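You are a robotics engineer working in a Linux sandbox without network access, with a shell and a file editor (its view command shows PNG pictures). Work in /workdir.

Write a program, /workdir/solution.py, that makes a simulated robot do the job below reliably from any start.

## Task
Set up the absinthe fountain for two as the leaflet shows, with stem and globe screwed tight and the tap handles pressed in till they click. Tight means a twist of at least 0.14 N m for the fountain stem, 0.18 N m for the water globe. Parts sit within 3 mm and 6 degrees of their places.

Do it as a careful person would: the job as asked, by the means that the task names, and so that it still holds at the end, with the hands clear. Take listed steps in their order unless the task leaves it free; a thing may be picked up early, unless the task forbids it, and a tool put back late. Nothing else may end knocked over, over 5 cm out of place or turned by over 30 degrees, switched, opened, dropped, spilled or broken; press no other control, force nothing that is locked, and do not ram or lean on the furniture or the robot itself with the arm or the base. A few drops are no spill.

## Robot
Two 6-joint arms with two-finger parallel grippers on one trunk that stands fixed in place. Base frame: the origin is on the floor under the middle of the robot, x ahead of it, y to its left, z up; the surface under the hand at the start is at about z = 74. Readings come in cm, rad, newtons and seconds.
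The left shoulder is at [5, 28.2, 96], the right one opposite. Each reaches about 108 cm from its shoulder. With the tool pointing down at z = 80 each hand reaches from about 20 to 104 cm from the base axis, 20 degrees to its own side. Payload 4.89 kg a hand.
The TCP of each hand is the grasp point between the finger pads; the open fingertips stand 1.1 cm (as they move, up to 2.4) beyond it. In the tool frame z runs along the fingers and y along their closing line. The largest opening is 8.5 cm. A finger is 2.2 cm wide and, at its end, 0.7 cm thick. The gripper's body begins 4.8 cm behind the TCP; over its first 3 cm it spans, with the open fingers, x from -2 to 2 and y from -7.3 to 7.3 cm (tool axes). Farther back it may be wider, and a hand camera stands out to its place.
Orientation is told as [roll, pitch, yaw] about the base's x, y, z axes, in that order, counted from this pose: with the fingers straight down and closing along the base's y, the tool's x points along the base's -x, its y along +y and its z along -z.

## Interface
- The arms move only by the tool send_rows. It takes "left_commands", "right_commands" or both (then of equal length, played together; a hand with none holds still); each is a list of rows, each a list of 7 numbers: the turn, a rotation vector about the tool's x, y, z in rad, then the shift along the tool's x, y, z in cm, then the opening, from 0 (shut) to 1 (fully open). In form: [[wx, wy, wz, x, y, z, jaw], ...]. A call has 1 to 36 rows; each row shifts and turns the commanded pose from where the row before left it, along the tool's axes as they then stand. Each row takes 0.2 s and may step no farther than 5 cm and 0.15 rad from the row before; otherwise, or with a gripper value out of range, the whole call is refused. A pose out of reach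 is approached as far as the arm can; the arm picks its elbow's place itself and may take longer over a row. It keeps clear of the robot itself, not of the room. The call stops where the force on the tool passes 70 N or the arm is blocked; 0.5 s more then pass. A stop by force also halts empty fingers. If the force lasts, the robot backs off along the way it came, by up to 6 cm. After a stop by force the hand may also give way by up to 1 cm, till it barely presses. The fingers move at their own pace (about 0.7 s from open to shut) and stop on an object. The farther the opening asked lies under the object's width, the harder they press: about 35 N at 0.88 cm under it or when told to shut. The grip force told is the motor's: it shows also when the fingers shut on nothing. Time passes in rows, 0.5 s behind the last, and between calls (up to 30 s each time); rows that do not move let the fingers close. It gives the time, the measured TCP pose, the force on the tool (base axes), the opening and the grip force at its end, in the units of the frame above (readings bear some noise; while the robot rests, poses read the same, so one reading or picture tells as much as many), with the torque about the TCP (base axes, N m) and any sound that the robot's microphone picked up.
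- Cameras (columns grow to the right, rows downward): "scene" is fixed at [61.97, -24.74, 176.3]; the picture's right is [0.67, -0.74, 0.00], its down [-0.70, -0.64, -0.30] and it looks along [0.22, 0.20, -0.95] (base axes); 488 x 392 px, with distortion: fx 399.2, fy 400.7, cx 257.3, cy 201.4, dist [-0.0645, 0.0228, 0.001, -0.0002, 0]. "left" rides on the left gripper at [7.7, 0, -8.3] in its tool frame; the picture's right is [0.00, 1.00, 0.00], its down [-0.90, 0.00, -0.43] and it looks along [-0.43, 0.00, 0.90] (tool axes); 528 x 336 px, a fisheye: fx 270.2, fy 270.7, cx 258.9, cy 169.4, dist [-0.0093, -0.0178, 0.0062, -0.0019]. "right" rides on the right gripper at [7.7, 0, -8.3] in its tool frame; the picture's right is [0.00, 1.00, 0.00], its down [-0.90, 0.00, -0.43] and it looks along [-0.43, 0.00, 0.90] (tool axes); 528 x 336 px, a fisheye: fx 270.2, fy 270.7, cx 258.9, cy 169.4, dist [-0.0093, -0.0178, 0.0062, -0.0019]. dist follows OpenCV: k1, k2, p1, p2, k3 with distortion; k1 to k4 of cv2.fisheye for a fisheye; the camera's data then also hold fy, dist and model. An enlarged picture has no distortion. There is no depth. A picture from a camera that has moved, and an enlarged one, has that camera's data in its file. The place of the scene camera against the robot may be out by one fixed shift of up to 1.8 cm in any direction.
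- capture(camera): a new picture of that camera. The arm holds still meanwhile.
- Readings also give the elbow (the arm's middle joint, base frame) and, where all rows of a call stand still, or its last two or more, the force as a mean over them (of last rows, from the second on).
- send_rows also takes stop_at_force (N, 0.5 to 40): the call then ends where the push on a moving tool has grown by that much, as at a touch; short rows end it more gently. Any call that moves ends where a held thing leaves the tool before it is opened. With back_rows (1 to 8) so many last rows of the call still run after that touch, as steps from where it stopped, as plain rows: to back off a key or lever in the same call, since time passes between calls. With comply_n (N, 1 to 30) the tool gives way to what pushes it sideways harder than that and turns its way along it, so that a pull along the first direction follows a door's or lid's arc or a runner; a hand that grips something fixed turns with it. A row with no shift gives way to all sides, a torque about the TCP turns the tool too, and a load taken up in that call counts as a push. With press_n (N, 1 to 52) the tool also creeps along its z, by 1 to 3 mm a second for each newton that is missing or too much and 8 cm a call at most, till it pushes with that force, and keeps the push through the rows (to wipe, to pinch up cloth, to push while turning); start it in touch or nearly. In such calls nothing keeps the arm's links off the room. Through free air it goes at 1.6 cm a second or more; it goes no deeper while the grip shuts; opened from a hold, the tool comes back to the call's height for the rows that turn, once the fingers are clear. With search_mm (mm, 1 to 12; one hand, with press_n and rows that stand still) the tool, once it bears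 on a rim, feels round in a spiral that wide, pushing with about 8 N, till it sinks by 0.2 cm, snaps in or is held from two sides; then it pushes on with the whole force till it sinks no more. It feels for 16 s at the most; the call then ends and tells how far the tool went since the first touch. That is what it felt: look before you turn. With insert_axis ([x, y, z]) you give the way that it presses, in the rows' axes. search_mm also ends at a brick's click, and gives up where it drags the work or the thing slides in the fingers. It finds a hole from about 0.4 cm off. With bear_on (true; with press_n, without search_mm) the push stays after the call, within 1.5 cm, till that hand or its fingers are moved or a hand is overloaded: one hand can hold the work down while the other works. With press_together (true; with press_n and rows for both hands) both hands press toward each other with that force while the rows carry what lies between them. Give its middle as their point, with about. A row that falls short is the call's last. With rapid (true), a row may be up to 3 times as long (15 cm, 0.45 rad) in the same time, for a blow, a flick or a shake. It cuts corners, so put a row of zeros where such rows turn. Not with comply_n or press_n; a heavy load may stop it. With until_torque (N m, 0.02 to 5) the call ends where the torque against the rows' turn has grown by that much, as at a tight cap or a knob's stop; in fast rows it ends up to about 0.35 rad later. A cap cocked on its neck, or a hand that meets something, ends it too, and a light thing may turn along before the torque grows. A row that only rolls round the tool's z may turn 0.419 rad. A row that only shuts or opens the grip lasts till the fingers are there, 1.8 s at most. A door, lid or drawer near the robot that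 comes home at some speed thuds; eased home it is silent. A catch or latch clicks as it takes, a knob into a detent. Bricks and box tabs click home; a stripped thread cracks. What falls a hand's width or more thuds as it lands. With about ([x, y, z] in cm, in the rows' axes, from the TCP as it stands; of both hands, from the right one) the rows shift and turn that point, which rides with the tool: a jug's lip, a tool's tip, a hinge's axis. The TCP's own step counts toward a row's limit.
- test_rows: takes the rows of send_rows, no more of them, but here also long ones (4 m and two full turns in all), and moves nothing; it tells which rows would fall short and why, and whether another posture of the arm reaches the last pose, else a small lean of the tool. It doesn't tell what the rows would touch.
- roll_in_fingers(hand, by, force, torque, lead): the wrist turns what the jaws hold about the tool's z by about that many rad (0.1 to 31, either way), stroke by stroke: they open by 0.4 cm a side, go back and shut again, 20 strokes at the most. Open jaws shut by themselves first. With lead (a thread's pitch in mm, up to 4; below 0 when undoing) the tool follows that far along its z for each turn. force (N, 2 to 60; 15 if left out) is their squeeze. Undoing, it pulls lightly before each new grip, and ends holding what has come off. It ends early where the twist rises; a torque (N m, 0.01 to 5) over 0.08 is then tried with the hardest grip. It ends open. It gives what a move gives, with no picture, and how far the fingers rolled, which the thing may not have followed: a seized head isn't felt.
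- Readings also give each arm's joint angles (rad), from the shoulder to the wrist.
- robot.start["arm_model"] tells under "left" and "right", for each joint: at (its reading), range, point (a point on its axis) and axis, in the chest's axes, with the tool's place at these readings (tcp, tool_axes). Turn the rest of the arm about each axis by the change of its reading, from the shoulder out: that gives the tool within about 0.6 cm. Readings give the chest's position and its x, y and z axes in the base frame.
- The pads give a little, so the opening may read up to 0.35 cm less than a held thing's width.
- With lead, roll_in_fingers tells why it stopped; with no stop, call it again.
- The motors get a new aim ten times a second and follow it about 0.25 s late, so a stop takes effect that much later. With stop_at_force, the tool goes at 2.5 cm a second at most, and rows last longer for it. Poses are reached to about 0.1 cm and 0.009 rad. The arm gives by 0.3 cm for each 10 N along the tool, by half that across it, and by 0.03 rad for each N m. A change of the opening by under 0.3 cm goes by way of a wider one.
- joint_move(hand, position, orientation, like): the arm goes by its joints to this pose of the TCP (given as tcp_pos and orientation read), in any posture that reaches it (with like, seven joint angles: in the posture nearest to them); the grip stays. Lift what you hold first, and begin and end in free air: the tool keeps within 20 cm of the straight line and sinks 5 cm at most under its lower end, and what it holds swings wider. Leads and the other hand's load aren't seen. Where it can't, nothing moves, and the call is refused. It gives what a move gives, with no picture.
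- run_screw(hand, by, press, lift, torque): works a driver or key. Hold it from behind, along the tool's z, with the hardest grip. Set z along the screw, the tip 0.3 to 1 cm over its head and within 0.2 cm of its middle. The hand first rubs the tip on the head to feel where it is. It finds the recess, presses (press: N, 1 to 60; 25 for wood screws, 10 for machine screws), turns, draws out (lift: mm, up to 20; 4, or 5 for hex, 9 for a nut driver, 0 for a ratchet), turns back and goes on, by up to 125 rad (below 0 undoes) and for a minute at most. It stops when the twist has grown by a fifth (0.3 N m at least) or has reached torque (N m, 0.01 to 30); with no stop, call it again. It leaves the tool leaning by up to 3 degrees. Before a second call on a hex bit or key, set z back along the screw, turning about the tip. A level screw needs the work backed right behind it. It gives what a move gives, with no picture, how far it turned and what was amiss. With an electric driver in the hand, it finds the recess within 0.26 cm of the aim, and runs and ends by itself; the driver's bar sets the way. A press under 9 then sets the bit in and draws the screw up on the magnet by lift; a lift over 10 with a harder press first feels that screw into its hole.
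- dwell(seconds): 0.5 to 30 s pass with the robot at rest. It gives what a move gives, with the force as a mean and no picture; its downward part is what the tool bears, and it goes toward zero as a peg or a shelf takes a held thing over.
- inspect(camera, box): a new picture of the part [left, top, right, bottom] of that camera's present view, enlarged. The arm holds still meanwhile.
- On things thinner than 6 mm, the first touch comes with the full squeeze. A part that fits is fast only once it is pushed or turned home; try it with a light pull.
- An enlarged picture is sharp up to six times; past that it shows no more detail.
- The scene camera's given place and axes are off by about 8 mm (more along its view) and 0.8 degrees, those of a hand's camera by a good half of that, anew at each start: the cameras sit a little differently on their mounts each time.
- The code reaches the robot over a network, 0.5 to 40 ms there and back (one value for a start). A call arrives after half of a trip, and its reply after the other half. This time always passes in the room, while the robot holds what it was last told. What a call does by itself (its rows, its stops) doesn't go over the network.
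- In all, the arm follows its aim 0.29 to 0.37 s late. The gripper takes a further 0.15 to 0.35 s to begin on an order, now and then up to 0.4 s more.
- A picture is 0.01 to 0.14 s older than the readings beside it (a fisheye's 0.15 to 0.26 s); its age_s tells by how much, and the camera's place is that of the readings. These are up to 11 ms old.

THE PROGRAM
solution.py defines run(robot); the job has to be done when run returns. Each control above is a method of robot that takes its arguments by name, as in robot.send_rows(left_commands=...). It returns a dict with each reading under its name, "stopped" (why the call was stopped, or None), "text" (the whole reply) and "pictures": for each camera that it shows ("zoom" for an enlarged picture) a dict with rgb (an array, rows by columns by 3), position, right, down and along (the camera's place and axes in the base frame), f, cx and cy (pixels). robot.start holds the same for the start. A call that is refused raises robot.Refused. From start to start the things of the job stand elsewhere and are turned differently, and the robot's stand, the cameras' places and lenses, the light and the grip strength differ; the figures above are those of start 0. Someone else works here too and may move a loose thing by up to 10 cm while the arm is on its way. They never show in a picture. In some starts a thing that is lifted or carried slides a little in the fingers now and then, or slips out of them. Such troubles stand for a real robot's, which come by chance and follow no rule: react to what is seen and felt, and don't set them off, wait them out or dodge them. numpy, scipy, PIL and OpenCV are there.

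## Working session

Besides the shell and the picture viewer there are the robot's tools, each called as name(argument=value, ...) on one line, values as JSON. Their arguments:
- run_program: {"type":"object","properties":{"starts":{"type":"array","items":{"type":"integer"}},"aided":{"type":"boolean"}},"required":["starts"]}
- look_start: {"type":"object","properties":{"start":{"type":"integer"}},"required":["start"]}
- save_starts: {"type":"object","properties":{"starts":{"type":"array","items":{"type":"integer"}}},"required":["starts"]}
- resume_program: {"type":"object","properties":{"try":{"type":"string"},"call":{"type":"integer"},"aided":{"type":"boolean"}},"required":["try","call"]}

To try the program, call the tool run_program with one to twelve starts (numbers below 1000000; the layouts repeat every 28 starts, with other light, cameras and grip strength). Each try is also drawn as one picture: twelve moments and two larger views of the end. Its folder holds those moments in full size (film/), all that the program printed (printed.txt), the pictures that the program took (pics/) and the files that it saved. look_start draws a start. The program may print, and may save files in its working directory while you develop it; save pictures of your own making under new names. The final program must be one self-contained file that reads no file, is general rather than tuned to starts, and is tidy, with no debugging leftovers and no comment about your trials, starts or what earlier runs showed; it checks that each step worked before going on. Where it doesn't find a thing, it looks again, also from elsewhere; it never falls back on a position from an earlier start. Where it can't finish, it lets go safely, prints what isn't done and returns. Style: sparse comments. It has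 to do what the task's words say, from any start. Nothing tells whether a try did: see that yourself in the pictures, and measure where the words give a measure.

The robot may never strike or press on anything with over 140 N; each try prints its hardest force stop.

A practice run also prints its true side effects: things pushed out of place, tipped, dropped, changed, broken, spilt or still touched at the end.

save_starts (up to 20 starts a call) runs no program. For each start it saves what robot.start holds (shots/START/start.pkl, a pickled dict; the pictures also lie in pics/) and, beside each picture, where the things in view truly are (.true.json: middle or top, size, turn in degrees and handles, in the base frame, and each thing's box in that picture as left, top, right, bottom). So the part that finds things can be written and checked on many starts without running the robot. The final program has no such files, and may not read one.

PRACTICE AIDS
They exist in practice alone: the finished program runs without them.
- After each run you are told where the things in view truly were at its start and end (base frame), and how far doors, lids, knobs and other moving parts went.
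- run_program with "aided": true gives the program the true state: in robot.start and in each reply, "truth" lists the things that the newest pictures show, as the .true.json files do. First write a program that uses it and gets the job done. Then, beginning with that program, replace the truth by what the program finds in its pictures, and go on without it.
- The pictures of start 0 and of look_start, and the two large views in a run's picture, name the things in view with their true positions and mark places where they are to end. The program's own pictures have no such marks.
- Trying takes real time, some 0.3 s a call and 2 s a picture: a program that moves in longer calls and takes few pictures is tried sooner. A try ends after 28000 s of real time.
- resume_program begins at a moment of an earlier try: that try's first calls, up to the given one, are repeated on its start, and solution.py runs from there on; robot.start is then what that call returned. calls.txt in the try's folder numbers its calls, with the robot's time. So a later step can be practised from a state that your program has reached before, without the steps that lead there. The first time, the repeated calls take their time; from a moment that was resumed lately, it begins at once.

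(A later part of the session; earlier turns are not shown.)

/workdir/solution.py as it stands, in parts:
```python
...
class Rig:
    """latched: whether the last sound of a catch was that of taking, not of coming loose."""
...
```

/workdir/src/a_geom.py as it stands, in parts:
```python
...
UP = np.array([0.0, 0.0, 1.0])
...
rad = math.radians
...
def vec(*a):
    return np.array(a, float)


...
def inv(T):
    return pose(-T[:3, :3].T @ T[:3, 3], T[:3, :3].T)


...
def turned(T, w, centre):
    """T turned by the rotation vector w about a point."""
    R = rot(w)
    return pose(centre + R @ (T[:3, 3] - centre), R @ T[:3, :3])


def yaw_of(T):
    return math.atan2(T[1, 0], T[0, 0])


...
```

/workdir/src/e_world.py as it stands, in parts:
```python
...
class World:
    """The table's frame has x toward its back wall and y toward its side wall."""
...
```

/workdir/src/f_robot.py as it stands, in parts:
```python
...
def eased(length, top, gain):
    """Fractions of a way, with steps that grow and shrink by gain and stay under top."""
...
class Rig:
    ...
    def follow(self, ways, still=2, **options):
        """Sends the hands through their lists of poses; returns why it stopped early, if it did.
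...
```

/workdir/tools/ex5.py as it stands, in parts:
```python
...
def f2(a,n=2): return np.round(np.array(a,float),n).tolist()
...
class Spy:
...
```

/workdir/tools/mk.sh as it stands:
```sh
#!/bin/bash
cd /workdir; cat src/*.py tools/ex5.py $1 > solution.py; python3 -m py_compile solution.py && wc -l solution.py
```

```bash
cd /workdir; cat src/f_robot.py; cat tools/ex5.py
```

```text
# ---------------------------------------------------------------- moving and looking

# Seconds till fingers that have lost their load show it by their opening.
FINGER_TIME = 0.7


def stride(A, B):
    """The shift from one pose to another, or the shift that takes as long as the turn, if that is more."""
    return max(norm((B - A)[:3, 3]), 32 * angle_between(A, B))


def eased(length, top, gain):
    """Fractions of a way, with steps that grow and shrink by gain and stay under top."""
    n = 1
    while True:
        steps = np.minimum(np.minimum(np.arange(1, n + 1), np.arange(n, 0, -1)) * gain, top)
        if steps.sum() >= length:
            return np.cumsum(steps) / steps.sum()
        n += 1


class Rig:
    """latched: whether the last sound of a catch was that of taking, not of coming loose."""

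    def __init__(self, robot, world):
        self.robot, self.world, self.arms, self.latched = robot, world, world.arms, False
        self.read(robot.start)

    def listen(self, reply):
        for sound in re.findall(r"\b(snap|click|pop)", " ".join(re.findall("heard.*", reply.get("text") or ""))):
            self.latched = sound != "pop"
        return reply

    def read(self, reply):
        self.listen(reply)
        for hand, arm in self.arms.items():
            arm.T, arm.width = tool_pose(reply, hand), reply[hand + "_gripper_width"]
            arm.force = vec(*reply.get(hand + "_mean force", reply[hand + "_ft_force"]))
            arm.torque = vec(*reply[hand + "_ft_torque"])
            if arm.load is not None:
                arm.load.T = arm.T @ arm.grip
            if arm.aim is None or norm((arm.aim - arm.T)[:3, 3]) > 1.5 or angle_between(arm.aim, arm.T) > 0.08:
                arm.aim = arm.T

    def check_loads(self):
        for arm in self.arms.values():
            if arm.load is not None and arm.width < arm.opening + 0.13:
                thing, arm.load = arm.load, None
                raise Lost(thing, "slipped out of the fingers")

    def send(self, ways, still, **options):
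        rows, count = {}, max(map(len, ways.values())) + still
        for hand, poses in ways.items():
            arm = self.arms[hand]
            steps = [inv(a) @ b for a, b in zip([arm.aim, *poses], poses)]
            steps += [np.eye(4)] * (count - len(steps))
            jaw = min(1.0, arm.opening / FULL_OPENING)
            rows[hand] = [[*rotvec(D[:3, :3]).tolist(), *D[:3, 3].tolist(), jaw] for D in steps]
        for first in range(0, count, 36):
            reply = self.robot.send_rows(**{h + "_commands": r[first:first + 36] for h, r in rows.items()}, **options)
            stopped, short = reply["stopped"] or "", any("out of reach" in name for name in reply)
            aims = {hand: [self.arms[hand].aim, *poses[:first + 36]][-1] for hand, poses in ways.items()}
            for hand, aim in aims.items():
                self.arms[hand].aim = None if stopped or short else aim
            self.read(reply)
            if "left the tool" in stopped:
                self.read(self.robot.dwell(seconds=FINGER_TIME))
            self.check_loads()
            if "passed its limit" in stopped:
                raise Trouble(stopped)
            if stopped:
                return stopped
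            if short and any(stride(self.arms[hand].T, aim) > 0.8 for hand, aim in aims.items()):
                raise Short("an arm could not follow its way")
        return None

    def follow(self, ways, still=2, **options):
        """Sends the hands through their lists of poses; returns why it stopped early, if it did.
        A hand that falls short may stand close to the robot itself, so it goes back the way it came."""
        trails = {hand: [self.arms[hand].aim, *poses] for hand, poses in ways.items()}
        try:
            return self.send(ways, still, **options)
        except Short:
            for hand, trail in trails.items():
                here = self.arms[hand].T
                back = trail[:max(1, np.argmin([stride(here, T) for T in trail]))][::-1]
                self.send({hand: [*between(here, back[0], 3, 0.1), *back[1:]]}, 3)
            raise

    def line(self, hand, goal, speed=2.0, still=2, **options):
        A = self.arms[hand].aim
        d, w = goal[:3, 3] - A[:3, 3], rotvec(A[:3, :3].T @ goal[:3, :3])
        poses = [pose(A[:3, 3] + s * d, A[:3, :3] @ rot(s * w)) for s in eased(stride(A, goal), speed, 0.7)]
        return self.follow({hand: poses}, still, **options)

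    def shift(self, hand, d, speed=2.0, **options):
        return self.line(hand, shifted(self.arms[hand].aim, d), speed, **options)

    def travel(self, hand, goal):
        if not any(self.reach(hand, goal, self.world.but(seed=seed)) for seed in range(4)):
            raise Trouble(f"there is no free way for the {hand} arm")

    def reach(self, hand, goal, world):
        """Takes the hand to a pose, if there is a free way in that world."""
        arm = self.arms[hand]
        path = world.route(hand, arm.T, goal, arm.gape(), arm.carried())
        if path is None:
            return False
        path[0] = joints_for(hand, arm.aim)[0]
        poses = []
        for a, b in zip(path, path[1:]):
            T = arm_at(hand, np.linspace(a, b, 17))[0]
            turn = Rotation.from_matrix(T[1:, :3, :3] @ T[:-1, :3, :3].transpose(0, 2, 1)).magnitude()
            length = 16 * max(np.linalg.norm(np.diff(T[:, :3, 3], axis=0), axis=1).max(), 32 * turn.max())
            poses += list(arm_at(hand, a + np.outer(eased(length, 4.4, 1.5 if arm.load is None else 1.0), b - a))[0])
        try:
            stopped = self.follow({hand: poses}, still=3)
        except Short:
            return False
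        if stopped:
            raise Trouble(f"the {hand} arm was stopped on its way: {stopped}")
        arm.aim = pose(arm.T[:3, 3], arm.aim[:3, :3])
        return True

    def settle(self, hand, point, goal, within=0.06, tries=4):
        """Shifts the hand till a point of the tool frame is at the goal, sideways."""
        arm = self.arms[hand]
        for _ in range(tries):
            miss = goal - apply(arm.T, point)
            if norm(miss[:2]) < within and abs(miss[2]) < 2.5 * within:
                break
            self.follow({hand: [shifted(arm.aim, 0.85 * miss)]})

    def jaws(self, hand, opening):
        self.arms[hand].opening = opening
        self.follow({hand: []}, still=1)

    def view(self, camera, picture):
        view = View(picture, camera)
        if camera != "scene":
            arm = self.arms[camera]
            view.tool, view.T, view.opening = arm.T, arm.T @ arm.mount, arm.width
        view.others = [part for arm in self.arms.values() if arm.hand != camera for part in arm.parts()]
        return view

    def capture(self, camera):
        return self.view(camera, self.listen(self.robot.capture(camera=camera))["pictures"][camera])

    def zoom(self, hand, points):
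        """A picture of the points from where the hand is, enlarged as far as they allow."""
        lens = self.view(hand, self.robot.start["pictures"][hand])
        uv = np.clip(lens.project(points), 0, lens.size)
        half = max(0.56 * np.ptp(uv, axis=0).max() + 8, 37)
        if half > 150:
            return self.capture(hand)
        centre = np.clip((uv.min(0) + uv.max(0)) / 2, half, lens.size - half)
        box = np.r_[centre - half, centre + half].round().astype(int).tolist()
        return self.view(hand, self.listen(self.robot.inspect(camera=hand, box=box))["pictures"]["zoom"])


import pickle, time, json, traceback, os
def f2(a,n=2): return np.round(np.array(a,float),n).tolist()
TAG=['']; NPIC=[0]; VERB=[1]
KIND={'fountain base':'base','fountain stem':'stem','tap crossbar':'bar','tap handle':'handle','water globe':'globe','ice basket':'basket','fountain lid':'lid','absinthe glass':'glass','slotted spoon':'spoon','sugar cube':'sugar','peg board':'board','drying block':'drying block','spoon rest':'spoon rest','leaflet':'leaflet'}
DBG=open('dbg.txt','w',buffering=1); SPY=[]
def dbg(*a): print(f'[{SPY[0].n} {SPY[0].t:.0f}s]',*a,file=DBG)
T00=time.time()
class Spy:
    def __init__(s,robot): s.robot=robot; s.start=robot.start; s.truth=robot.start.get('truth',[]); s.n=0; s.t=0; s.Refused=robot.Refused; SPY[:]=[s]
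    def __getattr__(s,name):
        f=getattr(s.robot,name)
        def call(**kw):
            r=f(**kw); s.n+=1; s.t=r.get('time',s.t)
            if 'truth' in r and name in('capture','inspect'): s.truth=r['truth']
            if name not in('capture','inspect'):
                hands=[h for h in HANDS if h+'_commands' in kw] or [kw.get('hand','left')]; h=hands[0]
                opts={k:(f2(v) if isinstance(v,list) else v) for k,v in kw.items() if 'commands' not in k}
                extra=[l for l in r['text'].split('\n') if l and not l.startswith(('left','right','time','chest','truth','- ','Truth'))]
                dbg('  .',h[0],len(kw.get(h+'_commands',[])),opts or '',f2(r[h+'_tcp_pos']),'F',f2(r.get(h+'_mean force',r[h+'_ft_force']),1),'T',f2(r[h+'_ft_torque']),'w',r[h+'_gripper_width'],r[h+'_gripper_force'],r['stopped'] or '',' '.join(extra)[:260])
            return r
        return call
_view=Rig.view
def _logview(rig,camera,picture):
    v=_view(rig,camera,picture)
    if picture is not rig.robot.start['pictures'][camera]:
        pic={k:x for k,x in picture.items()}
        with open('log.pk','ab') as f:
            pickle.dump(dict(tag=TAG[0],cam=camera,pic=pic,tool=v.tool,opening=v.opening,others=v.others,truth=rig.robot.truth,T=v.T,call=rig.robot.n,
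                table=rig.world.table,things=[(t.kind,t.T) for t in rig.world.things]),f)
        v.index=NPIC[0]; NPIC[0]+=1
    return v
Rig.view=_logview
def terr(t):
    c=[u for u in SPY[0].truth if KIND.get(u['name'])==t.kind]
    if not c: return ''
    u=min(c,key=lambda u:norm(u['centre']-t.middle()))
    dy=math.degrees(wrap(yaw_of(t.T)-rad(u['yaw']),2*math.pi/t.shape.turns)) if t.shape.turns else 0
    return f"err {f2(t.middle()-u['centre'])} yaw {dy:.0f} tilt {math.degrees(tilt_of(t.T)):.1f}/{u['tilt']}"
_fit=fit
def fit(world,views,thing,freedom,widest,frame=None,fewest=0):
    T=thing.T; m=thing.middle(); s=_fit(world,views,thing,freedom,widest,frame,fewest)
    if len(views)<4: dbg('fit',thing.kind,[v.index for v in views],f'share {s:.2f} moved',f2(thing.middle()-m),f'{math.degrees(norm(rotvec((inv(T)@thing.T)[:3,:3]))):.1f}deg',terr(thing))
    return s
def traced(name,owner=None):
    f=globals()[name] if owner is None else getattr(owner,name)
    def g(*a,**k):
        P=[x for x in a if isinstance(x,Plan)]
        if P and name=='take':
            p=P[0]; G=inv(p.grip); dbg('PLAN',p.thing.kind,p.hand,f'pitch {math.degrees(math.acos(-G[2,2])):.0f}','flip' if G[2,0]>1e-3 else '','hold',f'rough{p.hold.width:.1f}' if p.hold.rough else (HOLDS[p.thing.kind]+FALLEN_HOLDS.get(p.thing.kind,[])).index(p.hold),p.final,'at',f2(p.thing.middle(),1),f'wall {time.time()-T00:.0f} cpu {time.process_time():.0f}')
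        else: dbg('>',name)
        TAG[0]=name
        r=f(*a,**k)
        if name in('bed','watch','screw','free_arc'): dbg('<',name,r if isinstance(r,bool) else f2(r,3))
        if name=='tighten': dbg('< twists',f2(a[4]))
        if name=='doubt': dbg('< DOUBT',a[1].kind,f2(a[1].middle(),1),terr(a[1]))
        if name=='check': dbg('< CHECK',a[1].kind,'seen',r,'done',a[1].done,'miss',f2(a[1].miss()[0]),f2(np.degrees(a[1].miss()[1]),1))
        if name=='survey':
            for t in a[0].world.things: dbg('   found',t.kind,f2(t.middle(),1),terr(t))
            dbg('   missing',a[0].world.missing)
        return r
    if owner is None: globals()[name]=g
    else: setattr(owner,name,g)
for _n in ('take','put','set_down','screw','press','watch','let_go','survey','bed','tighten','free_arc','put_aside','best_turn','search','check_base','measure_load'): traced(_n)
for _n in ('check','look_again','mend','review','doubt'): traced(_n,Job)
_advance=Job.advance; BAD=collections.Counter(); LIMIT=[5,2600]
def advance(job,whim):
    place=job.undone()[0]
    if job.rig.robot.t>LIMIT[1]:
        dbg('TIME CAP'); print('time cap; undone',[p.kind for p in job.undone()]); job.places=[p for p in job.places if p.done]; return
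    if BAD[place]>=LIMIT[0]:
        gone=[place]
        for p in job.places:
            if p.on in gone and not p.done and not (p.on.thing is not None and p.on.thing.placed): gone.append(p)
        print('dropped',[p.kind for p in gone]); dbg('DROPPED',[p.kind for p in gone])
        for p in gone:
            if p.thing is not None and p.thing.placed: p.done=True
            else: job.places.remove(p)
        job.world.missing.clear()
        return
    try: _advance(job,whim)
    except (Trouble,job.rig.robot.Refused) as e:
        BAD[place]+=1; dbg('TROUBLE',place.kind,e)
        if isinstance(e,Missing): BAD[place]=99; raise Trouble(str(e))
        raise
    except Exception as e:
        BAD[place]+=1; dbg('BUG',traceback.format_exc()); raise Trouble(f'BUG {e!r}')
Job.advance=advance
_run=run
def run(robot): _run(Spy(robot))
_search=search
def search(rig,kind,last):
    t=_search(rig,kind,last); dbg('< FOUND',kind,f2(t.middle(),1),terr(t)); return t
```

```bash
cd /workdir; cat src/j_hands.py
```

```text
# ---------------------------------------------------------------- taking, placing and fastening

IN_FINGERS = vec(0.4, 0.06, 0.4, 0.025, 0.12, 0.025)
IN_PLACE = vec(0.3, 0.3, 0.06, 0.004, 0.004, 0.02)
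GIVE = 0.02
# How steeply the free hand's camera is to look down at a part, where a low view won't do.
DIPS = {"spoon": 0.8}
LEAD, NUDGE = 0.125 / (2 * math.pi), 0.035
# How far over its place a part may stop and yet have entered.
ENTERED = {"stem": 0.88, "bar": 0.35, "handle": 1.1, "globe": 0.8, "basket": 1.2, "lid": 0.3}
PECKS = [0 * UP] + [r * heading(a + 2 * r) for r in (0.1, 0.2, 0.3) for a in np.arange(5) * 0.8 * math.pi]


def take(rig, plan):
    world, hand, thing = rig.world, plan.hand, plan.thing
    arm = rig.arms[hand]
    arm.opening, arm.plan = plan.hold.open, plan
    planned = plan.start @ inv(plan.grip)
    rig.travel(hand, shifted(planned, plan.way_in))
    if measure(world, [rig.zoom(hand, thing.skin())], thing, freedom_of(thing)) < FAINT:
        raise Lost(thing, "is no longer where it was seen")
    plan.start = aligned(thing.T, plan.start, thing.shape)
    grasp = plan.start @ inv(plan.grip)
    if norm(grasp[:3, 3] - planned[:3, 3]) > 1:
        raise Lost(thing, "has been shifted")
    if rig.line(hand, shifted(grasp, 0.05 * plan.way_in), 0.5, stop_at_force=4):
        rig.line(hand, shifted(grasp, plan.way_in))
        raise Trouble(f"the fingers met something on their way to the {thing.kind}")
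    rig.settle(hand, apply(plan.grip, plan.hold.point), apply(plan.start, plan.hold.point), 0.09)
    if plan.hold.flush:
        lower(rig, hand, 0.6, 1.5)
    close_on(rig, plan)


def close_on(rig, plan):
    arm, thing, hold = rig.arms[plan.hand], plan.thing, plan.hold
    rig.jaws(plan.hand, hold.shut)
    if not hold.least < arm.width < hold.width + 0.35:
        let_go(rig, plan)
        raise Lost(thing, "was not between the fingers as planned")
    grip = inv(arm.T) @ aligned(thing.T, arm.T @ plan.grip, thing.shape)
    arm.load, arm.grip = thing, shifted(grip, vec(0, -apply(grip, hold.point)[1], 0))
    arm.swing = 0.4 if lift_of(thing) > LIFT else 0.0


def release(rig, plan):
    arm = rig.arms[plan.hand]
    arm.load = None
    if arm.opening != plan.hold.open:
        rig.jaws(plan.hand, plan.hold.open)
        arm.aim = arm.T


def let_go(rig, plan):
    world, hand = rig.world, plan.hand
    arm = rig.arms[hand]
    release(rig, plan)
    way = ways_out(world, hand, arm.T[None], arm.opening, world.touching(plan.thing))[0][0]
    if rig.shift(hand, way, 0.5, stop_at_force=2.5):
        rig.jaws(hand, min(arm.opening + 1, FULL_OPENING))
        rig.shift(hand, way + 2 * UP, 0.5, stop_at_force=5)


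def lift(rig, plan):
    if rig.shift(plan.hand, lift_of(plan.thing) * UP, 0.4, stop_at_force=12):
        raise Trouble(f"the {plan.thing.kind} does not come away")


def watch(rig, hand, target, skip, dip=0.35, again=False):
    """Takes a hand to where its camera sees a point from the side of the other camera, or of its own last view."""
    eye = (rig.arms[hand if again else other(hand)].T @ MOUNT)[None, :3, 3]
    return any(vantage(rig, rig.world.but(arms_apart=apart), hand, target, (24, 32, 42, 54, 68), dip, eye, skip)
               for apart in (7, 3))


def close_ups(rig, thing, support):
    near = [] if support is None else support.skin()
    near = [p for p in near if norm(p - thing.middle()) < thing.shape.radius + 7]
    return [rig.zoom(hand, np.vstack([thing.skin(), *near])) for hand in HANDS]


def measure_support(world, views, support):
    """Measures what a part goes on, and makes the pictures agree on it. One picture alone tells no depth."""
    before, shown = support.T, np.array([len(outline(world, view, support)[0]) for view in views])
    x, y, _ = support.middle() - views[shown.argmax()].T[:3, 3]
    freedom = IN_PLACE * vec(1 if shown.min() > 0.2 * shown.max() else 0.03, 1, 1, 1, 1, 1)
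    share = measure(world, views, support, freedom, pose(support.middle(), rot_z(math.atan2(y, x))), 0.2)
    if support.kind == "base":
        carry_along(world, before)
    if share < FAINT:
        raise Lost(support, "is no longer at its place")
    for view in views:
        register(world, view, support)


def measure_load(rig, hand, support):
    """Finds how the held thing sits in the fingers, and where the thing under it stands."""
    arm = rig.arms[hand]
    thing, views = arm.load, close_ups(rig, arm.load, support)
    if support is not None:
        measure_support(rig.world, views, support)
    frame = arm.T @ pose(arm.pinch())
    step = 0.4 / max(norm(thing.middle() - frame[:3, 3]), 1)
    swings = np.arange(step, 0.25 + arm.swing, step)
    if measure(rig.world, views, thing, IN_FINGERS, frame, turns=swings, axis=vec(0, 1, 0)) > FAINT:
        arm.grip, arm.swing = inv(arm.T) @ thing.T, 0.0
    elif support is not None:
        raise Trouble(f"the {thing.kind} does not show as it should in the fingers")


def carry(rig, hand, goal, height, support=None):
    """Takes the load to a height over a goal and looks at it there; again, if it has pivoted on the way."""
    arm = rig.arms[hand]
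    for _ in range(3):
        grip = arm.grip
        rig.travel(hand, shifted(goal @ inv(grip), height * UP))
        watch(rig, other(hand), goal[:3, 3] + height * UP, [support], DIPS.get(arm.load.kind, 0.35))
        measure_load(rig, hand, support)
        if angle_between(grip, arm.grip) < 0.14:
            break
        go_home(rig, [other(hand)])
        goal = best_turn(rig.world.but(margin=0.15), arm, goal, height)


def hold_over(rig, hand, goal, height):
    arm = rig.arms[hand]
    thing = arm.load
    T = shifted(aligned(goal, thing.T, thing.shape), height * UP)
    if rig.line(hand, shifted(T @ inv(arm.grip), arm.aim[:3, 3] - arm.T[:3, 3]), 0.5, stop_at_force=5):
        raise Trouble(f"the {thing.kind} met something over its place")
    rig.settle(hand, arm.grip[:3, 3], T[:3, 3], 0.05)


def offset(thing, goal):
    return thing.middle() - apply(goal, thing.shape.middle)


def lower(rig, hand, depth, force):
    count, aim = max(1, math.ceil(depth / 0.09)), rig.arms[hand].aim
    way = [shifted(aim, -UP * depth * k / count) for k in range(1, count + 1)]
    return rig.follow({hand: way}, stop_at_force=force)


def give(arm, push=None):
    """The shift that relieves the hand of sideways force and, if asked, leaves it pushing down with that force."""
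    excess, z = arm.force * [1, 1, 0] if push is None else arm.force - push * UP, arm.T[:3, 2]
    return GIVE * (0.6 * excess + (excess @ z) * z)


def bed(rig, hand, goal):
    """Lowers the held part till it bears on something or hangs where it is let go; returns its height over goal."""
    arm = rig.arms[hand]
    thing, left = arm.load, np.inf
    floor = RELEASE.get(thing.kind, -0.3)
    for _ in range(6):
        stopped = lower(rig, hand, offset(thing, goal)[2] - floor, 3)
        before, left = left, offset(thing, goal)[2]
        if not stopped or before - left < 0.08 or left < max(floor, 0) + 0.12:
            break
        rig.follow({hand: [shifted(arm.aim, give(arm) + 0.05 * UP)]})
    return left


def insert(rig, hand, place):
    """Feels round for the stud or the hole."""
    kind, entry = place.kind, ENTRY[place.kind]
    for n, peck in enumerate(PECKS):
        if n % 5 == 1:
            watch(rig, other(hand), place.goal()[:3, 3] + entry * UP, [place.on.thing], again=True)
            measure_load(rig, hand, place.on.thing)
        hold_over(rig, hand, shifted(place.goal(), peck), entry + 0.35)
        left = bed(rig, hand, place.goal())
        if left < ENTERED[kind]:
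            return
        rig.shift(hand, (entry + 0.45 - min(left, entry + 0.2)) * UP, 0.3)
    raise Trouble(f"the {kind} does not go down onto its place")


def lay(rig, hand, place):
    """Lowers the part, and does so again with an allowance where the hand strays on its way down."""
    thing, allowance = rig.arms[hand].load, place.allowance
    for n in range(4):
        hold_over(rig, hand, shifted(place.goal(), allowance), 0.35)
        if bed(rig, hand, place.goal()) > 0.35:
            raise Trouble(f"the {thing.kind} does not go down onto its place")
        stray = (thing.T - place.goal())[:3, 3] * [1, 1, 0] - place.allowance
        if norm(stray) < 0.08 + 0.03 * n:
            break
        allowance = allowance - 0.6 * stray


def put(rig, plan, place):
    hand, thing, entry = plan.hand, plan.thing, ENTRY.get(place.kind, 0)
    goal = aligned(place.goal(), plan.goal, thing.shape)
    carry(rig, hand, goal, entry + HOVER + RELEASE.get(thing.kind, 0), place.on.thing)
    hold_over(rig, hand, place.goal(), entry + 0.6)
    measure_load(rig, hand, place.on.thing)
    (insert if entry else lay)(rig, hand, place)


def set_down(rig, plan, goal):
    hand, thing = plan.hand, plan.thing
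    if norm(offset(thing, goal)[:2]) > 0.5 or angle_between(aligned(goal, thing.T, thing.shape), thing.T) > 0.1:
        go_home(rig, [other(hand)])
        carry(rig, hand, goal, LIFT)
        hold_over(rig, hand, goal, 1.4)
    lower(rig, hand, offset(thing, goal)[2] + 0.4, 2.5)
    let_go(rig, plan)


def put_aside(rig, plan):
    """Stands the held thing on a free spot or puts it back; failing both, lowers it where it is."""
    arm, thing = rig.arms[plan.hand], plan.thing
    goals = [pose(spot, rot_z(yaw_of(plan.start))) for spot in free_spots(rig.world, thing, 3)]
    goals.insert(len(goals) if thing.kind in TWIST or tilt_of(plan.start) > 0.3 else 0, plan.start)
    go_home(rig, [other(plan.hand)])
    for goal in goals:
        try:
            return set_down(rig, plan, goal if goal is plan.start else best_turn(rig.world, arm, goal, LIFT))
        except Trouble:
            if arm.load is None:
                raise
    lower(rig, plan.hand, thing.skin()[:, 2].min() - TABLE_Z + 0.5, 2.5)
    let_go(rig, plan)


def nudge(rig, hand, axis, turn):
    """Turns the held part a little, bearing down so that the base stays; returns the twist against tightening."""
    arm = rig.arms[hand]
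    rig.follow({hand: [turned(shifted(arm.aim, give(arm, 9)), turn * UP, axis)]}, still=0)
    return arm.torque[2] + np.cross(arm.T[:3, 3] - axis, arm.force)[2] / 100


def tighten(rig, plan, axis, arc, twists):
    """Turns on by small steps and notes the twists that it meets."""
    first = len(twists)
    for _ in range(round(arc / NUDGE)):
        twists.append(nudge(rig, plan.hand, axis, -NUDGE))
        if is_tight(plan.thing, twists) or (len(twists) > first + 3 and max(twists[-4:]) < 0.07):
            break


def wind(rig, hand, turn):
    """Turns the held part by small steps, but no tighter than FIRM."""
    arm, count = rig.arms[hand], math.ceil(abs(turn) / NUDGE)
    axis = apply(arm.T, arm.pinch())
    for _ in range(count):
        if nudge(rig, hand, axis, turn / count) > FIRM:
            break


def is_tight(thing, twists):
    least, wanted = TWIST[thing.kind]
    return max(twists) > wanted or sum(twist > 1.25 * least for twist in twists) > 12


def screw(rig, plan, goal, least_arc):
    """Turns the part clockwise, stroke by stroke, following its thread down. Returns whether it got tight:
    with less room than least_arc it is only started on its thread."""
    hand, thing = plan.hand, plan.thing
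    arm = rig.arms[hand]
    first, pinch, sink = arm.T, arm.pinch(), max(offset(thing, goal)[2], 0)
    arc, skew, twists = free_arc(rig.world, arm, apply(first, pinch)), 0 * UP, [0.0]
    for _ in range(math.ceil(50 / arc) if arc else 0):
        start, seated = shifted(arm.aim, give(arm)), twists[-1] > 0.12
        axis, drop = apply(start, pinch), min(LEAD * arc, sink) * UP
        if not seated:
            way = [shifted(turned(start, -s * arc * UP, axis), s * (skew - drop)) for s in eased(arc, 0.085, 0.02)]
            seated = rig.follow({hand: way}, until_torque=0.11)
        if seated:
            tighten(rig, plan, apply(arm.T, pinch), arc - yaw_of(first @ inv(arm.T)), twists)
        else:
            skew = skew + give(arm)
        if is_tight(thing, twists) or arc < least_arc:
            return is_tight(thing, twists)
        release(rig, plan)
        turn = yaw_of(first @ inv(arm.T))
        first, sink = shifted(first, -min(LEAD * turn, sink) * UP), max(sink - LEAD * turn, 0)
        axis = apply(first, pinch)
        rig.follow({hand: [turned(first, (s - 1) * turn * UP, axis) for s in eased(turn, 0.14, 0.05)]})
        rig.settle(hand, pinch, axis, 0.12, 2)
        close_on(rig, plan)
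    return False


def press(rig, plan):
    """Pushes the handle down till it clicks; a fresh grip frees one that is held askew."""
    arm = rig.arms[plan.hand]
    for n in range(3):
        if n and not rig.latched:
            close_on(rig, plan)
        for push in (6, 8, 10, 10 + 6 * n, 10 + 6 * n):
            if not rig.latched:
                rig.follow({plan.hand: [shifted(arm.aim, give(arm, push))]}, still=3)
        release(rig, plan)
```

```bash
cd /workdir; cat src/k_job.py
```

```text
# ---------------------------------------------------------------- the job

FASTENED = ("stem", "handle", "globe")
LAID_ON = ("basket", "lid", "spoon", "sugar")
# The globe drags the bar clockwise as it gets tight, so the bar is set ahead by this much.
BAR_LEAD = rad(0.3)
# After so many goes at one place the job goes on if the part is nearly right, and ends if not.
GOES = 14


class Place:
    """Where the leaflet puts a part: the place that it rests on, and its pose on that.
    leniency: from 0 to 3, how much of the tolerance may be used up; error: how far a loose part was seen from the
    drawn place; allowance: how far off it is aimed, after misses."""

    def __init__(self, kind, on, x, y, z, yaw=0.0):
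        self.kind, self.on, self.local = kind, on, pose((x, y, z), rot_z(yaw))
        self.thing, self.fast, self.done, self.leniency = None, False, False, 0
        self.error, self.allowance, self.given_up = 0 * UP, 0 * UP, False

    def empty(self):
        if self.thing is not None:
            self.thing.placed = False
        self.thing, self.fast, self.done, self.given_up = None, False, False, False

    def drawn(self):
        return self.thing.T if self.on is None else self.on.drawn() @ self.local

    def goal(self):
        """Where a support is off, the part goes halfway between its place on that and the drawn one."""
        support = self.on.thing
        carried = aligned(support.T, self.on.drawn(), support.shape) @ self.local
        return carried if self.kind == "handle" else pose(carried[:3, 3] - self.on.error / 2, self.drawn()[:3, :3])

    def miss(self):
        """How far the part is from its place: the shift of its middle, and the turn."""
        shape, goal = self.thing.shape, self.goal()
        T = aligned(self.thing.T, goal, shape)
        return apply(T, shape.middle) - apply(goal, shape.middle), rotvec(T[:3, :3] @ goal[:3, :3].T)

    def entered(self):
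        shift = self.miss()[0]
        return self.kind in (*FASTENED, "bar") and norm(shift[:2]) < 0.6 and shift[2] < ENTERED[self.kind]

    def met(self):
        shift, turn = self.miss()
        if self.kind in ENTRY:
            near = norm(shift * vec(0.4, 0.4, 0.8)) < 0.2 + 0.03 * self.leniency
        else:
            near = norm(shift * vec(1, 1, 0.6)) < 0.13 + 0.05 * self.leniency
        tilt = 4 + 0.5 * self.leniency
        yaw = {"bar": (1.2, 1.7, 2.3, 5.2)[self.leniency], "handle": 5.5}.get(self.kind, tilt)
        return near and abs(turn[2]) < rad(yaw) and norm(turn[:2]) < rad(tilt)


def leaflet_places(base):
    root = Place("base", None, 0, 0, 0)
    root.thing = base
    ends = sorted((1, -1), key=lambda end: -apply(base.T, (end, 0, 0))[0])
    stem = Place("stem", root, 0, 0, HUB_Z)
    bar = Place("bar", stem, 0, 0, STEM_Z, BAR_LEAD)
    handles = [Place("handle", bar, end * SOCKET_X, 0, BAR_Z - PIN) for end in ends]
    globe = Place("globe", bar, 0, 0, BAR_Z)
    basket = Place("basket", globe, 0, 0, GLOBE_Z - BASKET_DEPTH)
    lid = Place("lid", basket, 0, 0, BASKET_Z - LID_PLUG)
    glasses = [Place("glass", root, end * COASTER_X, 0, COASTER_Z) for end in ends]
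    spoons = [Place("spoon", glass, 0, -SPOON_OFFSET, GLASS_Z, -math.pi / 2) for glass in glasses]
    sugars = [Place("sugar", spoon, -SPOON_OFFSET, 0, SPOON_Z) for spoon in spoons]
    return [stem, bar, *handles, globe, basket, lid, *glasses, *spoons, *sugars]


def loose_parts(world, place):
    parts = [t for t in world.all(place.kind) if not t.placed]
    return sorted(parts, key=lambda t: norm(t.middle() - place.drawn()[:3, 3]))


def first_plan(world, things, goal, whim=0.0, margins=MARGINS):
    """A plan for one of the things; with less room to spare where there is no other."""
    return any_of(plan_move(world.but(margin=margin), thing, goal, whim) for margin in margins for thing in things)


def trapped_parts(world, places):
    """The loose parts that the growing fountain will shut in, each with the world as it will then be and its goal."""
    ahead, trapped = world.copy(), {}
    for n, place in enumerate(p for p in places if p.thing is None):
        plan = first_plan(ahead, loose_parts(ahead, place), place.drawn(), margins=MARGINS[:1]) if n else None
        thing = loose_parts(ahead, place)[0] if plan is None else plan.thing
        if n and plan is None:
            trapped[world.things[ahead.things.index(thing)]] = ahead.copy(), place.drawn()
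        thing.T, thing.placed = place.drawn(), True
    return trapped


class Job:
    def __init__(self, robot):
        self.world = World()
        self.rig = Rig(robot, self.world)
        self.places, self.trapped, self.reviews = [], None, 0

    def undone(self):
        return [place for place in self.places if not place.done and not place.given_up]

    def loose(self):
        return [t for t in self.world.things if t.kind in RESTS and t.kind not in FURNITURE and not t.placed]

    def stack_on(self, place):
        """The places whose parts lie loose on this one, from the bottom up."""
        above = [p for p in self.places if p.on is place and p.thing is not None and p.kind in LAID_ON]
        return above and above + self.stack_on(above[0])

    def free_hands(self):
        """A part that is on its place stays there; any other is put aside."""
        for arm in self.world.arms.values():
            if arm.load is not None:
                (let_go if arm.load.placed else put_aside)(self.rig, arm.plan)
        go_home(self.rig)

    def doubt(self, thing):
        """A part on the fountain is to be looked at again; a loose one is searched for, as is what lay on it."""
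        places = [place for place in self.places if place.thing is thing]
        for place in places:
            place.done = False
        if not thing.placed and thing.kind != "base":
            stack = [above for place in places for above in self.stack_on(place)]
            for gone in [thing] + [above.thing for above in stack]:
                self.world.things.remove(gone)
                self.world.missing.append((gone.kind, gone.middle()))
            for place in places + stack:
                place.empty()

    def check(self, place):
        """Measures a part on its place against what it rests on; returns whether it shows there."""
        world, thing, support = self.world, place.thing, place.on.thing
        views = close_ups(self.rig, thing, support)
        measure_support(world, views, support)
        if thing.kind in TWIST:
            thing.T = shifted(place.goal(), np.clip(offset(thing, place.goal())[2], 0, 0.6) * UP)
        freedom = vec(0.3, 0.3, 0.3, 0.03, 0.03, 0.15) if thing.kind in ENTRY else vec(0.3, 0.3, 0.05, 0.01, 0.01, 0.15)
        step = 0.5 / thing.shape.radius if thing.shape.turns else 1
        share = measure(world, views, thing, freedom, widest=0.25, turns=np.arange(step, 0.19, step))
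        place.done = share > FAINT and place.met() and (place.fast or thing.kind not in FASTENED)
        if share > FAINT and thing.kind not in ENTRY:
            place.error = place.miss()[0] * [1, 1, 0] + place.on.error / 2
        if place.done and thing.kind in ENTRY:
            thing.T = turned(place.goal(), place.miss()[1] * UP * (thing.shape.turns > 0), place.goal()[:3, 3])
        for above in self.places:
            if above.on is place and above.done and thing.kind in ENTRY:
                above.thing.T = above.goal()
        return share > FAINT

    def look_again(self, place):
        rig, thing, skip = self.rig, place.thing, [place.thing, place.on.thing]
        hands = sorted(HANDS, key=lambda hand: norm(arm_foot(hand) - thing.middle()))
        for (first, second), dip in ((hands, 0.6), (hands[::-1], 0.3)):
            vantage(rig, self.world, first, thing.middle(), (26, 34, 44), dip, skip=skip)
            watch(rig, second, thing.middle(), skip, DIPS.get(thing.kind, 0.35))
            shows = self.check(place)
            go_home(rig)
            if shows:
                return
        place.done = thing.placed = place.fast
        if not place.fast:
            raise Lost(thing, "is no longer at its place")

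    def review(self):
        """With the hands clear, sees from afar whether the parts are still right; if not, they get a closer look."""
        self.free_hands()
        self.reviews += 1
        for place in self.places:
            poses, error = [thing.T for thing in self.world.things], place.error
            with contextlib.suppress(Lost):
                place.done, place.leniency = False, 3
                self.check(place)
            place.error = error
            for thing, T in zip(self.world.things, poses):
                thing.T = T

    def fasten(self, plan, place, least_arc):
        rig, thing = self.rig, plan.thing
        place.thing, thing.placed = thing, True
        if thing.kind in TWIST:
            rig.reach(other(plan.hand), home(other(plan.hand)), self.world)
            place.fast = screw(rig, plan, place.goal(), least_arc)
        elif thing.kind == "handle":
            press(rig, plan)
            place.fast = rig.latched
        let_go(rig, plan)
        if thing.kind not in TWIST:
            thing.T = aligned(place.goal(), thing.T, thing.shape)
            self.check(place)
        if thing.kind in LAID_ON:
            place.on.leniency = 3
        if thing.kind == "globe" and place.fast:
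            place.on.leniency, place.on.done = max(place.on.leniency, 1), False
        elif thing.kind in ("handle", "spoon", "sugar") and not place.on.met():
            place.on.done = False

    def second_grip(self, place, whim, both_ways=False):
        plan = any_of(plan_again(self.world.but(margin=margin), place.thing, whim, both_ways) for margin in MARGINS)
        if plan is None:
            raise Trouble(f"no hand can get at the {place.kind}")
        return plan

    def mend(self, place, whim):
        """Grips a part that sits on its place once more, turns it right and fastens it."""
        rig, thing, plan = self.rig, place.thing, self.second_grip(place, whim)
        rig.latched = place.fast = False
        take(rig, plan)
        if thing.shape.turns:
            turn = -place.miss()[1] * UP
            rig.line(plan.hand, turned(rig.arms[plan.hand].aim, turn, thing.middle()), 0.3, until_torque=0.12)
            watch(rig, other(plan.hand), thing.middle(), [place.on.thing])
        self.fasten(plan, place, 0.0)

    def square_bar(self, globe, whim):
        """A tight globe clamps the bar to the stem and turns both. It is wound on till they stop, then back as far
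        as the bar has gone past its place; if the bar does not follow, the globe has come loose instead."""
        rig, bar, plan = self.rig, globe.on, self.second_grip(globe, whim, both_ways=True)
        take(rig, plan)
        wind(rig, plan.hand, -TURN)
        watch(rig, other(plan.hand), bar.thing.middle(), [bar.thing, bar.on.thing], 0.55)
        self.check(bar)
        lag = -bar.miss()[1][2]
        turn = np.clip(lag, 0, STEM_PLAY)
        was_tight, globe.fast, globe.done = globe.fast, False, False
        wind(rig, plan.hand, turn + WIND_UP)
        bar.thing.T = turned(bar.thing.T, turn * UP, bar.thing.middle())
        let_go(rig, plan)
        go_home(rig)
        if not -STEM_PLAY / 2 < lag < STEM_PLAY:
            bar.leniency, bar.given_up = 3, True
        self.look_again(bar)
        globe.fast = was_tight and bar.miss()[1][2] + lag > turn - rad(2.5)

    def install(self, place, whim):
        rig, things = self.rig, [place.thing] if place.thing else loose_parts(self.world, place)
        rough = (plan_rough(self.world.but(margin=margin), thing, whim) for margin in MARGINS for thing in things)
        plan = first_plan(self.world, things, place.goal(), whim) or any_of(rough)
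        if plan is None:
            raise Lost(things[0], "cannot be taken to its place as it was seen")
        take(rig, plan)
        thing = plan.thing
        place.empty()
        rig.latched = False
        lift(rig, plan)
        if not plan.final:
            set_down(rig, plan, plan.goal)
            go_home(rig)
            if plan.hold.rough:
                self.doubt(thing)
            return
        try:
            put(rig, plan, place)
        except Lost as lost:
            if lost.thing is thing and norm(offset(thing, place.goal())[:2]) < 1:
                place.thing, thing.placed, thing.T = thing, True, aligned(place.goal(), thing.T, thing.shape)
                place.fast = rig.latched
            raise
        self.fasten(plan, place, rad(80))

    def move_aside(self, thing, whim, later, goal=None):
        """Stands a part on a spot where a hand will get at it in the later world; returns whether it could."""
        for margin in MARGINS:
            world, later = self.world.but(margin=margin), later.but(margin=margin)
            onward = 0 if goal is None else arrivals(later, thing, goal)[1]
            plan = plan_aside(world, thing, Stances(world, thing, thing.T, lift_of(thing)), onward, whim, later)
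            if plan is not None:
                take(self.rig, plan)
                for place in self.places:
                    if place.thing is thing:
                        place.empty()
                lift(self.rig, plan)
                set_down(self.rig, plan, plan.goal)
                return True
        return False

    def rescue(self, whim):
        """Moves a part out from behind the fountain while a hand still gets there; returns whether it did."""
        if self.trapped is None:
            self.trapped = trapped_parts(self.world, self.places)
        for thing, (later, goal) in list(self.trapped.items()):
            if not thing.placed and self.move_aside(thing, whim, later, goal):
                del self.trapped[thing]
                return True
        return False

    def correct(self, place, whim):
        """Puts right a part that is on its place, but not as it should be. What is latched or clamped is not forced."""
        stack = self.stack_on(place)
        globe = any_of(p for p in self.places if p.kind == "globe" and p.on is place and p.thing is not None)
        if globe and not self.stack_on(globe):
            self.square_bar(globe, whim)
        elif globe or (place.kind == "handle" and place.fast):
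            place.given_up = True
        elif place.entered():
            self.mend(place, whim)
        elif not stack:
            if norm(place.miss()[0]) < 0.4:
                place.allowance = place.allowance - 0.4 * place.miss()[0] * [1, 1, 0]
            self.install(place, whim)
        elif not self.move_aside(stack[-1].thing, whim, self.world):
            raise Trouble(f"the {stack[-1].kind} cannot be taken off")

    def take_stock(self):
        rig, world = self.rig, self.world
        wide = [rig.capture(hand) for hand in HANDS]
        check_base(rig, wide)
        for thing in self.loose():
            if is_gone(thing, wide):
                self.doubt(thing)
        while world.missing:
            found = search(rig, *world.missing[-1])
            world.missing.pop()
            for thing in self.loose():
                if overlap(found, [thing]) > 0.4:
                    self.doubt(thing)
            world.things.append(found)
            self.trapped = None

    def advance(self, whim):
        """Does what comes next, going by the state that things are in."""
        self.free_hands()
        self.take_stock()
        place = self.undone()[0]
        if place.thing is not None:
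            self.look_again(place)
            if not place.done:
                place.leniency = min(place.leniency + 1, 3)
                self.correct(place, whim)
        elif not self.rescue(whim):
            self.install(place, whim)
        if not self.undone() and not self.reviews:
            self.review()


def run(robot):
    job, goes, troubles = Job(robot), collections.Counter(), collections.Counter()
    faults = Trouble, robot.Refused, ValueError, IndexError, cv2.error
    try:
        survey(job.rig)
    except faults as fault:
        print(f"Nothing is done: {fault}")
        return
    job.places = leaflet_places(job.world.one("base"))
    while job.undone() and goes[job.undone()[0]] < GOES:
        place = job.undone()[0]
        goes[place] += 1
        try:
            job.advance(0.4 * troubles[place])
        except faults as fault:
            print(f"At the {place.kind}: {fault}")
            troubles[place] += 1
            if isinstance(fault, Missing):
                break
            if isinstance(fault, Lost):
                job.doubt(fault.thing)
        if goes[place] == GOES and place.thing is not None and norm(place.miss()[0]) < 0.6:
            place.given_up = True
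    try:
        job.free_hands()
    except faults as fault:
        print(f"The hands are not clear: {fault}")
    left = ", ".join(place.kind for place in job.places if not place.done)
    print(f"Not done: {left}" if left else "The fountain is set up.")
```

```bash
cd /workdir; cat > tools/ex11.py <<'E'
def run(robot):
    robot=Spy(robot)
    world=World(); rig=Rig(robot,world); arm=rig.arms['right']; arm.opening=4.8
    T0=arm.T
    def show(s): print(s,round(math.degrees(yaw_of(arm.T@inv(T0))),1),f2(arm.T[:3,3]),f2(arm.force),arm.width, 'aim',round(math.degrees(yaw_of(arm.aim@inv(T0))),1))
    ax=vec(82.8,-1.8,0)
    print(rig.follow({'right':[turned(T0,s*rad(30)*UP,ax) for s in eased(rad(30),0.085,0.04)]})); show('back')
    T1=arm.aim
    try:
        print(rig.follow({'right':[turned(T1,-s*rad(55)*UP,ax) for s in eased(rad(55),0.085,0.02)]},until_torque=0.5)); show('fwd')
    except Short as e:
        show('short '+str(e))
    print(rig.follow({'right':[]})); show('still')
E
sed -n 1,60p src/e_world.py; bash tools/mk.sh tools/ex11.py
```

```text
# ---------------------------------------------------------------- the room, and ways through it

TABLE_SIZE = vec(70, 106)
ROOMY, OWN_GAP = 2.5, 2.0
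# The room that a grip needs, and the least that will do where no grip has that.
MARGINS = (0.4, 0.05)
# Ways up and back from the ends of a route.
RETREATS = (4, 0), (9, 0), (16, 0), (28, 0), (0, 6), (0, 13), (4, 7), (10, 12), (20, 14), (32, 20), (4, 24)


class Thing:
    def __init__(self, kind, T):
        self.kind, self.shape, self.T = kind, SHAPES[kind], T
        self.placed = False

    def middle(self):
        return apply(self.T, self.shape.middle)

    def lies(self):
        return tilt_of(self.T) > 0.3

    def skin(self):
        return apply(self.T, self.shape.skin)

    def distance(self, P, limit):
        return self.shape.distance((P - self.T[:3, 3]) @ self.T[:3, :3], limit)


class Arm:
    """aim: the commanded pose; load: the held thing; grip: its pose in the tool frame; plan: how it was taken;
    swing: how far it may have pivoted between the pads."""

    def __init__(self, hand):
        self.hand, self.mount = hand, MOUNT
        self.T = self.aim = self.force = self.torque = self.load = self.grip = self.plan = None
        self.opening = self.width = FULL_OPENING
        self.swing, self.filled = 0.0, (None, None, None)

    def gape(self):
        return self.opening if self.load is None else self.width

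    def carried(self):
        """Points on the load, in the tool frame."""
        if self.load is None:
            return None
        grips = [turned(self.grip, (0, a, 0), self.pinch()) for a in {-self.swing, 0, self.swing}]
        return np.vstack([apply(grip, self.load.shape.skin) for grip in grips])

    def pinch(self):
        return apply(self.grip, self.plan.hold.point)

    def joints(self):
        return joints_for(self.hand, self.T)[0]

    def bulk(self):
        """Centres and radii of balls round the whole arm."""
        if self.filled[0] is not self.T:
            balls = vec((0, 0, -12, 7), (6, 0, -10, 4), (0, 4, -5, 4), (0, -4, -5, 4), (0, 3, 0, 3), (0, -3, 0, 3))
2656 solution.py
```

resume_program(try="033_start66", call=368, aided=true)

```text
start 66: the program ran to its end; ended at 824 s after 4 calls; force stops 0; side effects: ab globe is still touched; picture: runs/037_start66/film.png
truly, at the start (base frame, cm): fountain base middle [83.0, -2.0, 76.6], turned -90.0 degrees; tap crossbar middle [61.3, 5.8, 75.1], turned 87.0 degrees; ice basket middle [67.3, -13.4, 75.9], turned 163.0 degrees; fountain lid middle [95.4, -1.2, 76.0], turned -6.0 degrees; absinthe glass middle [84.9, -29.7, 79.3], turned -134.0 degrees; slotted spoon middle [68.0, -33.4, 75.3], turned -98.0 degrees; sugar cube middle [60.1, -11.3, 74.8], turned -155.0 degrees; absinthe glass middle [95.4, -13.3, 79.3], turned -97.0 degrees; slotted spoon middle [74.8, -34.4, 75.3], turned -98.0 degrees; sugar cube middle [84.3, -39.1, 74.8], turned 112.0 degrees; fountain stem middle [78.0, 26.4, 84.3], turned 6.0 degrees; tap handle middle [70.1, 9.5, 75.9], turned 155.0 degrees; tap handle middle [72.3, -5.0, 75.9], turned 13.0 degrees; water globe middle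 [105.9, 30.3, 79.0], turned -141.0 degrees; drying block middle [63.8, 26.0, 75.0], turned -90.0 degrees; spoon rest middle [71.4, -34.1, 74.6], turned -98.0 degrees
truly, at the end (base frame, cm): fountain base middle [82.7, -1.8, 76.6], turned -91.0 degrees; tap crossbar middle [82.7, -1.8, 94.1], turned 89.0 degrees; ice basket middle [67.3, -13.4, 75.9], turned 163.0 degrees; fountain lid middle [95.4, -1.2, 76.0], turned -6.0 degrees; absinthe glass middle [84.9, -29.7, 79.3], turned -134.0 degrees; slotted spoon middle [68.0, -33.4, 75.3], turned -98.0 degrees; sugar cube middle [60.1, -11.3, 74.8], turned -155.0 degrees; absinthe glass middle [95.4, -13.3, 79.3], turned -97.0 degrees; slotted spoon middle [74.8, -34.4, 75.3], turned -98.0 degrees; sugar cube middle [84.3, -39.1, 74.8], turned 112.0 degrees; fountain stem middle [82.7, -1.8, 87.2], turned 29.0 degrees; tap handle middle [82.9, 4.6, 95.5], turned 90.0 degrees; tap handle middle [82.6, -8.2, 95.5], turned 88.0 degrees; water globe middle [82.7, -1.8, 102.3], turned 173.0 degrees; leaflet middle [112.2, -14.9, 87.3], turned -89.0 degrees; back bar lamp switch rocker middle [67.0, 58.5, 119.3], turned to 7.0 degrees (shut -7.0, open 7.0)
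truly, parts that move: back bar lamp switch rocker turns from -7 (shut) to 7 (open) degrees: 7 at the start, 7 to 7 on the way, 7 at the end
None
back 29.8 [82.65, -1.81, 109.01] [-3.07, -0.8, 0.3] 5.64 aim 30.0
short an arm could not follow its way 29.9 [82.65, -1.79, 109.01] [-2.89, -0.62, 2.2] 5.64 aim 30.0
None
still 29.9 [82.65, -1.79, 109.01] [-2.82, -0.26, 2.62] 5.64 aim 30.0
```

```bash
cd /workdir; cat src/*.py > solution.py; python3 -m py_compile solution.py && md5sum solution.py; awk 'length>120' solution.py | wc -l; python3 -m pyflakes solution.py 2>/dev/null; rm -rf /tmp/src_bak_1906; cp -r src /tmp/src_bak_1906; grep -n "open(\|pickle\|truth\|dbg" solution.py
```

```text
cec23206b5f81ef2076c654432a9b541  solution.py
0
```

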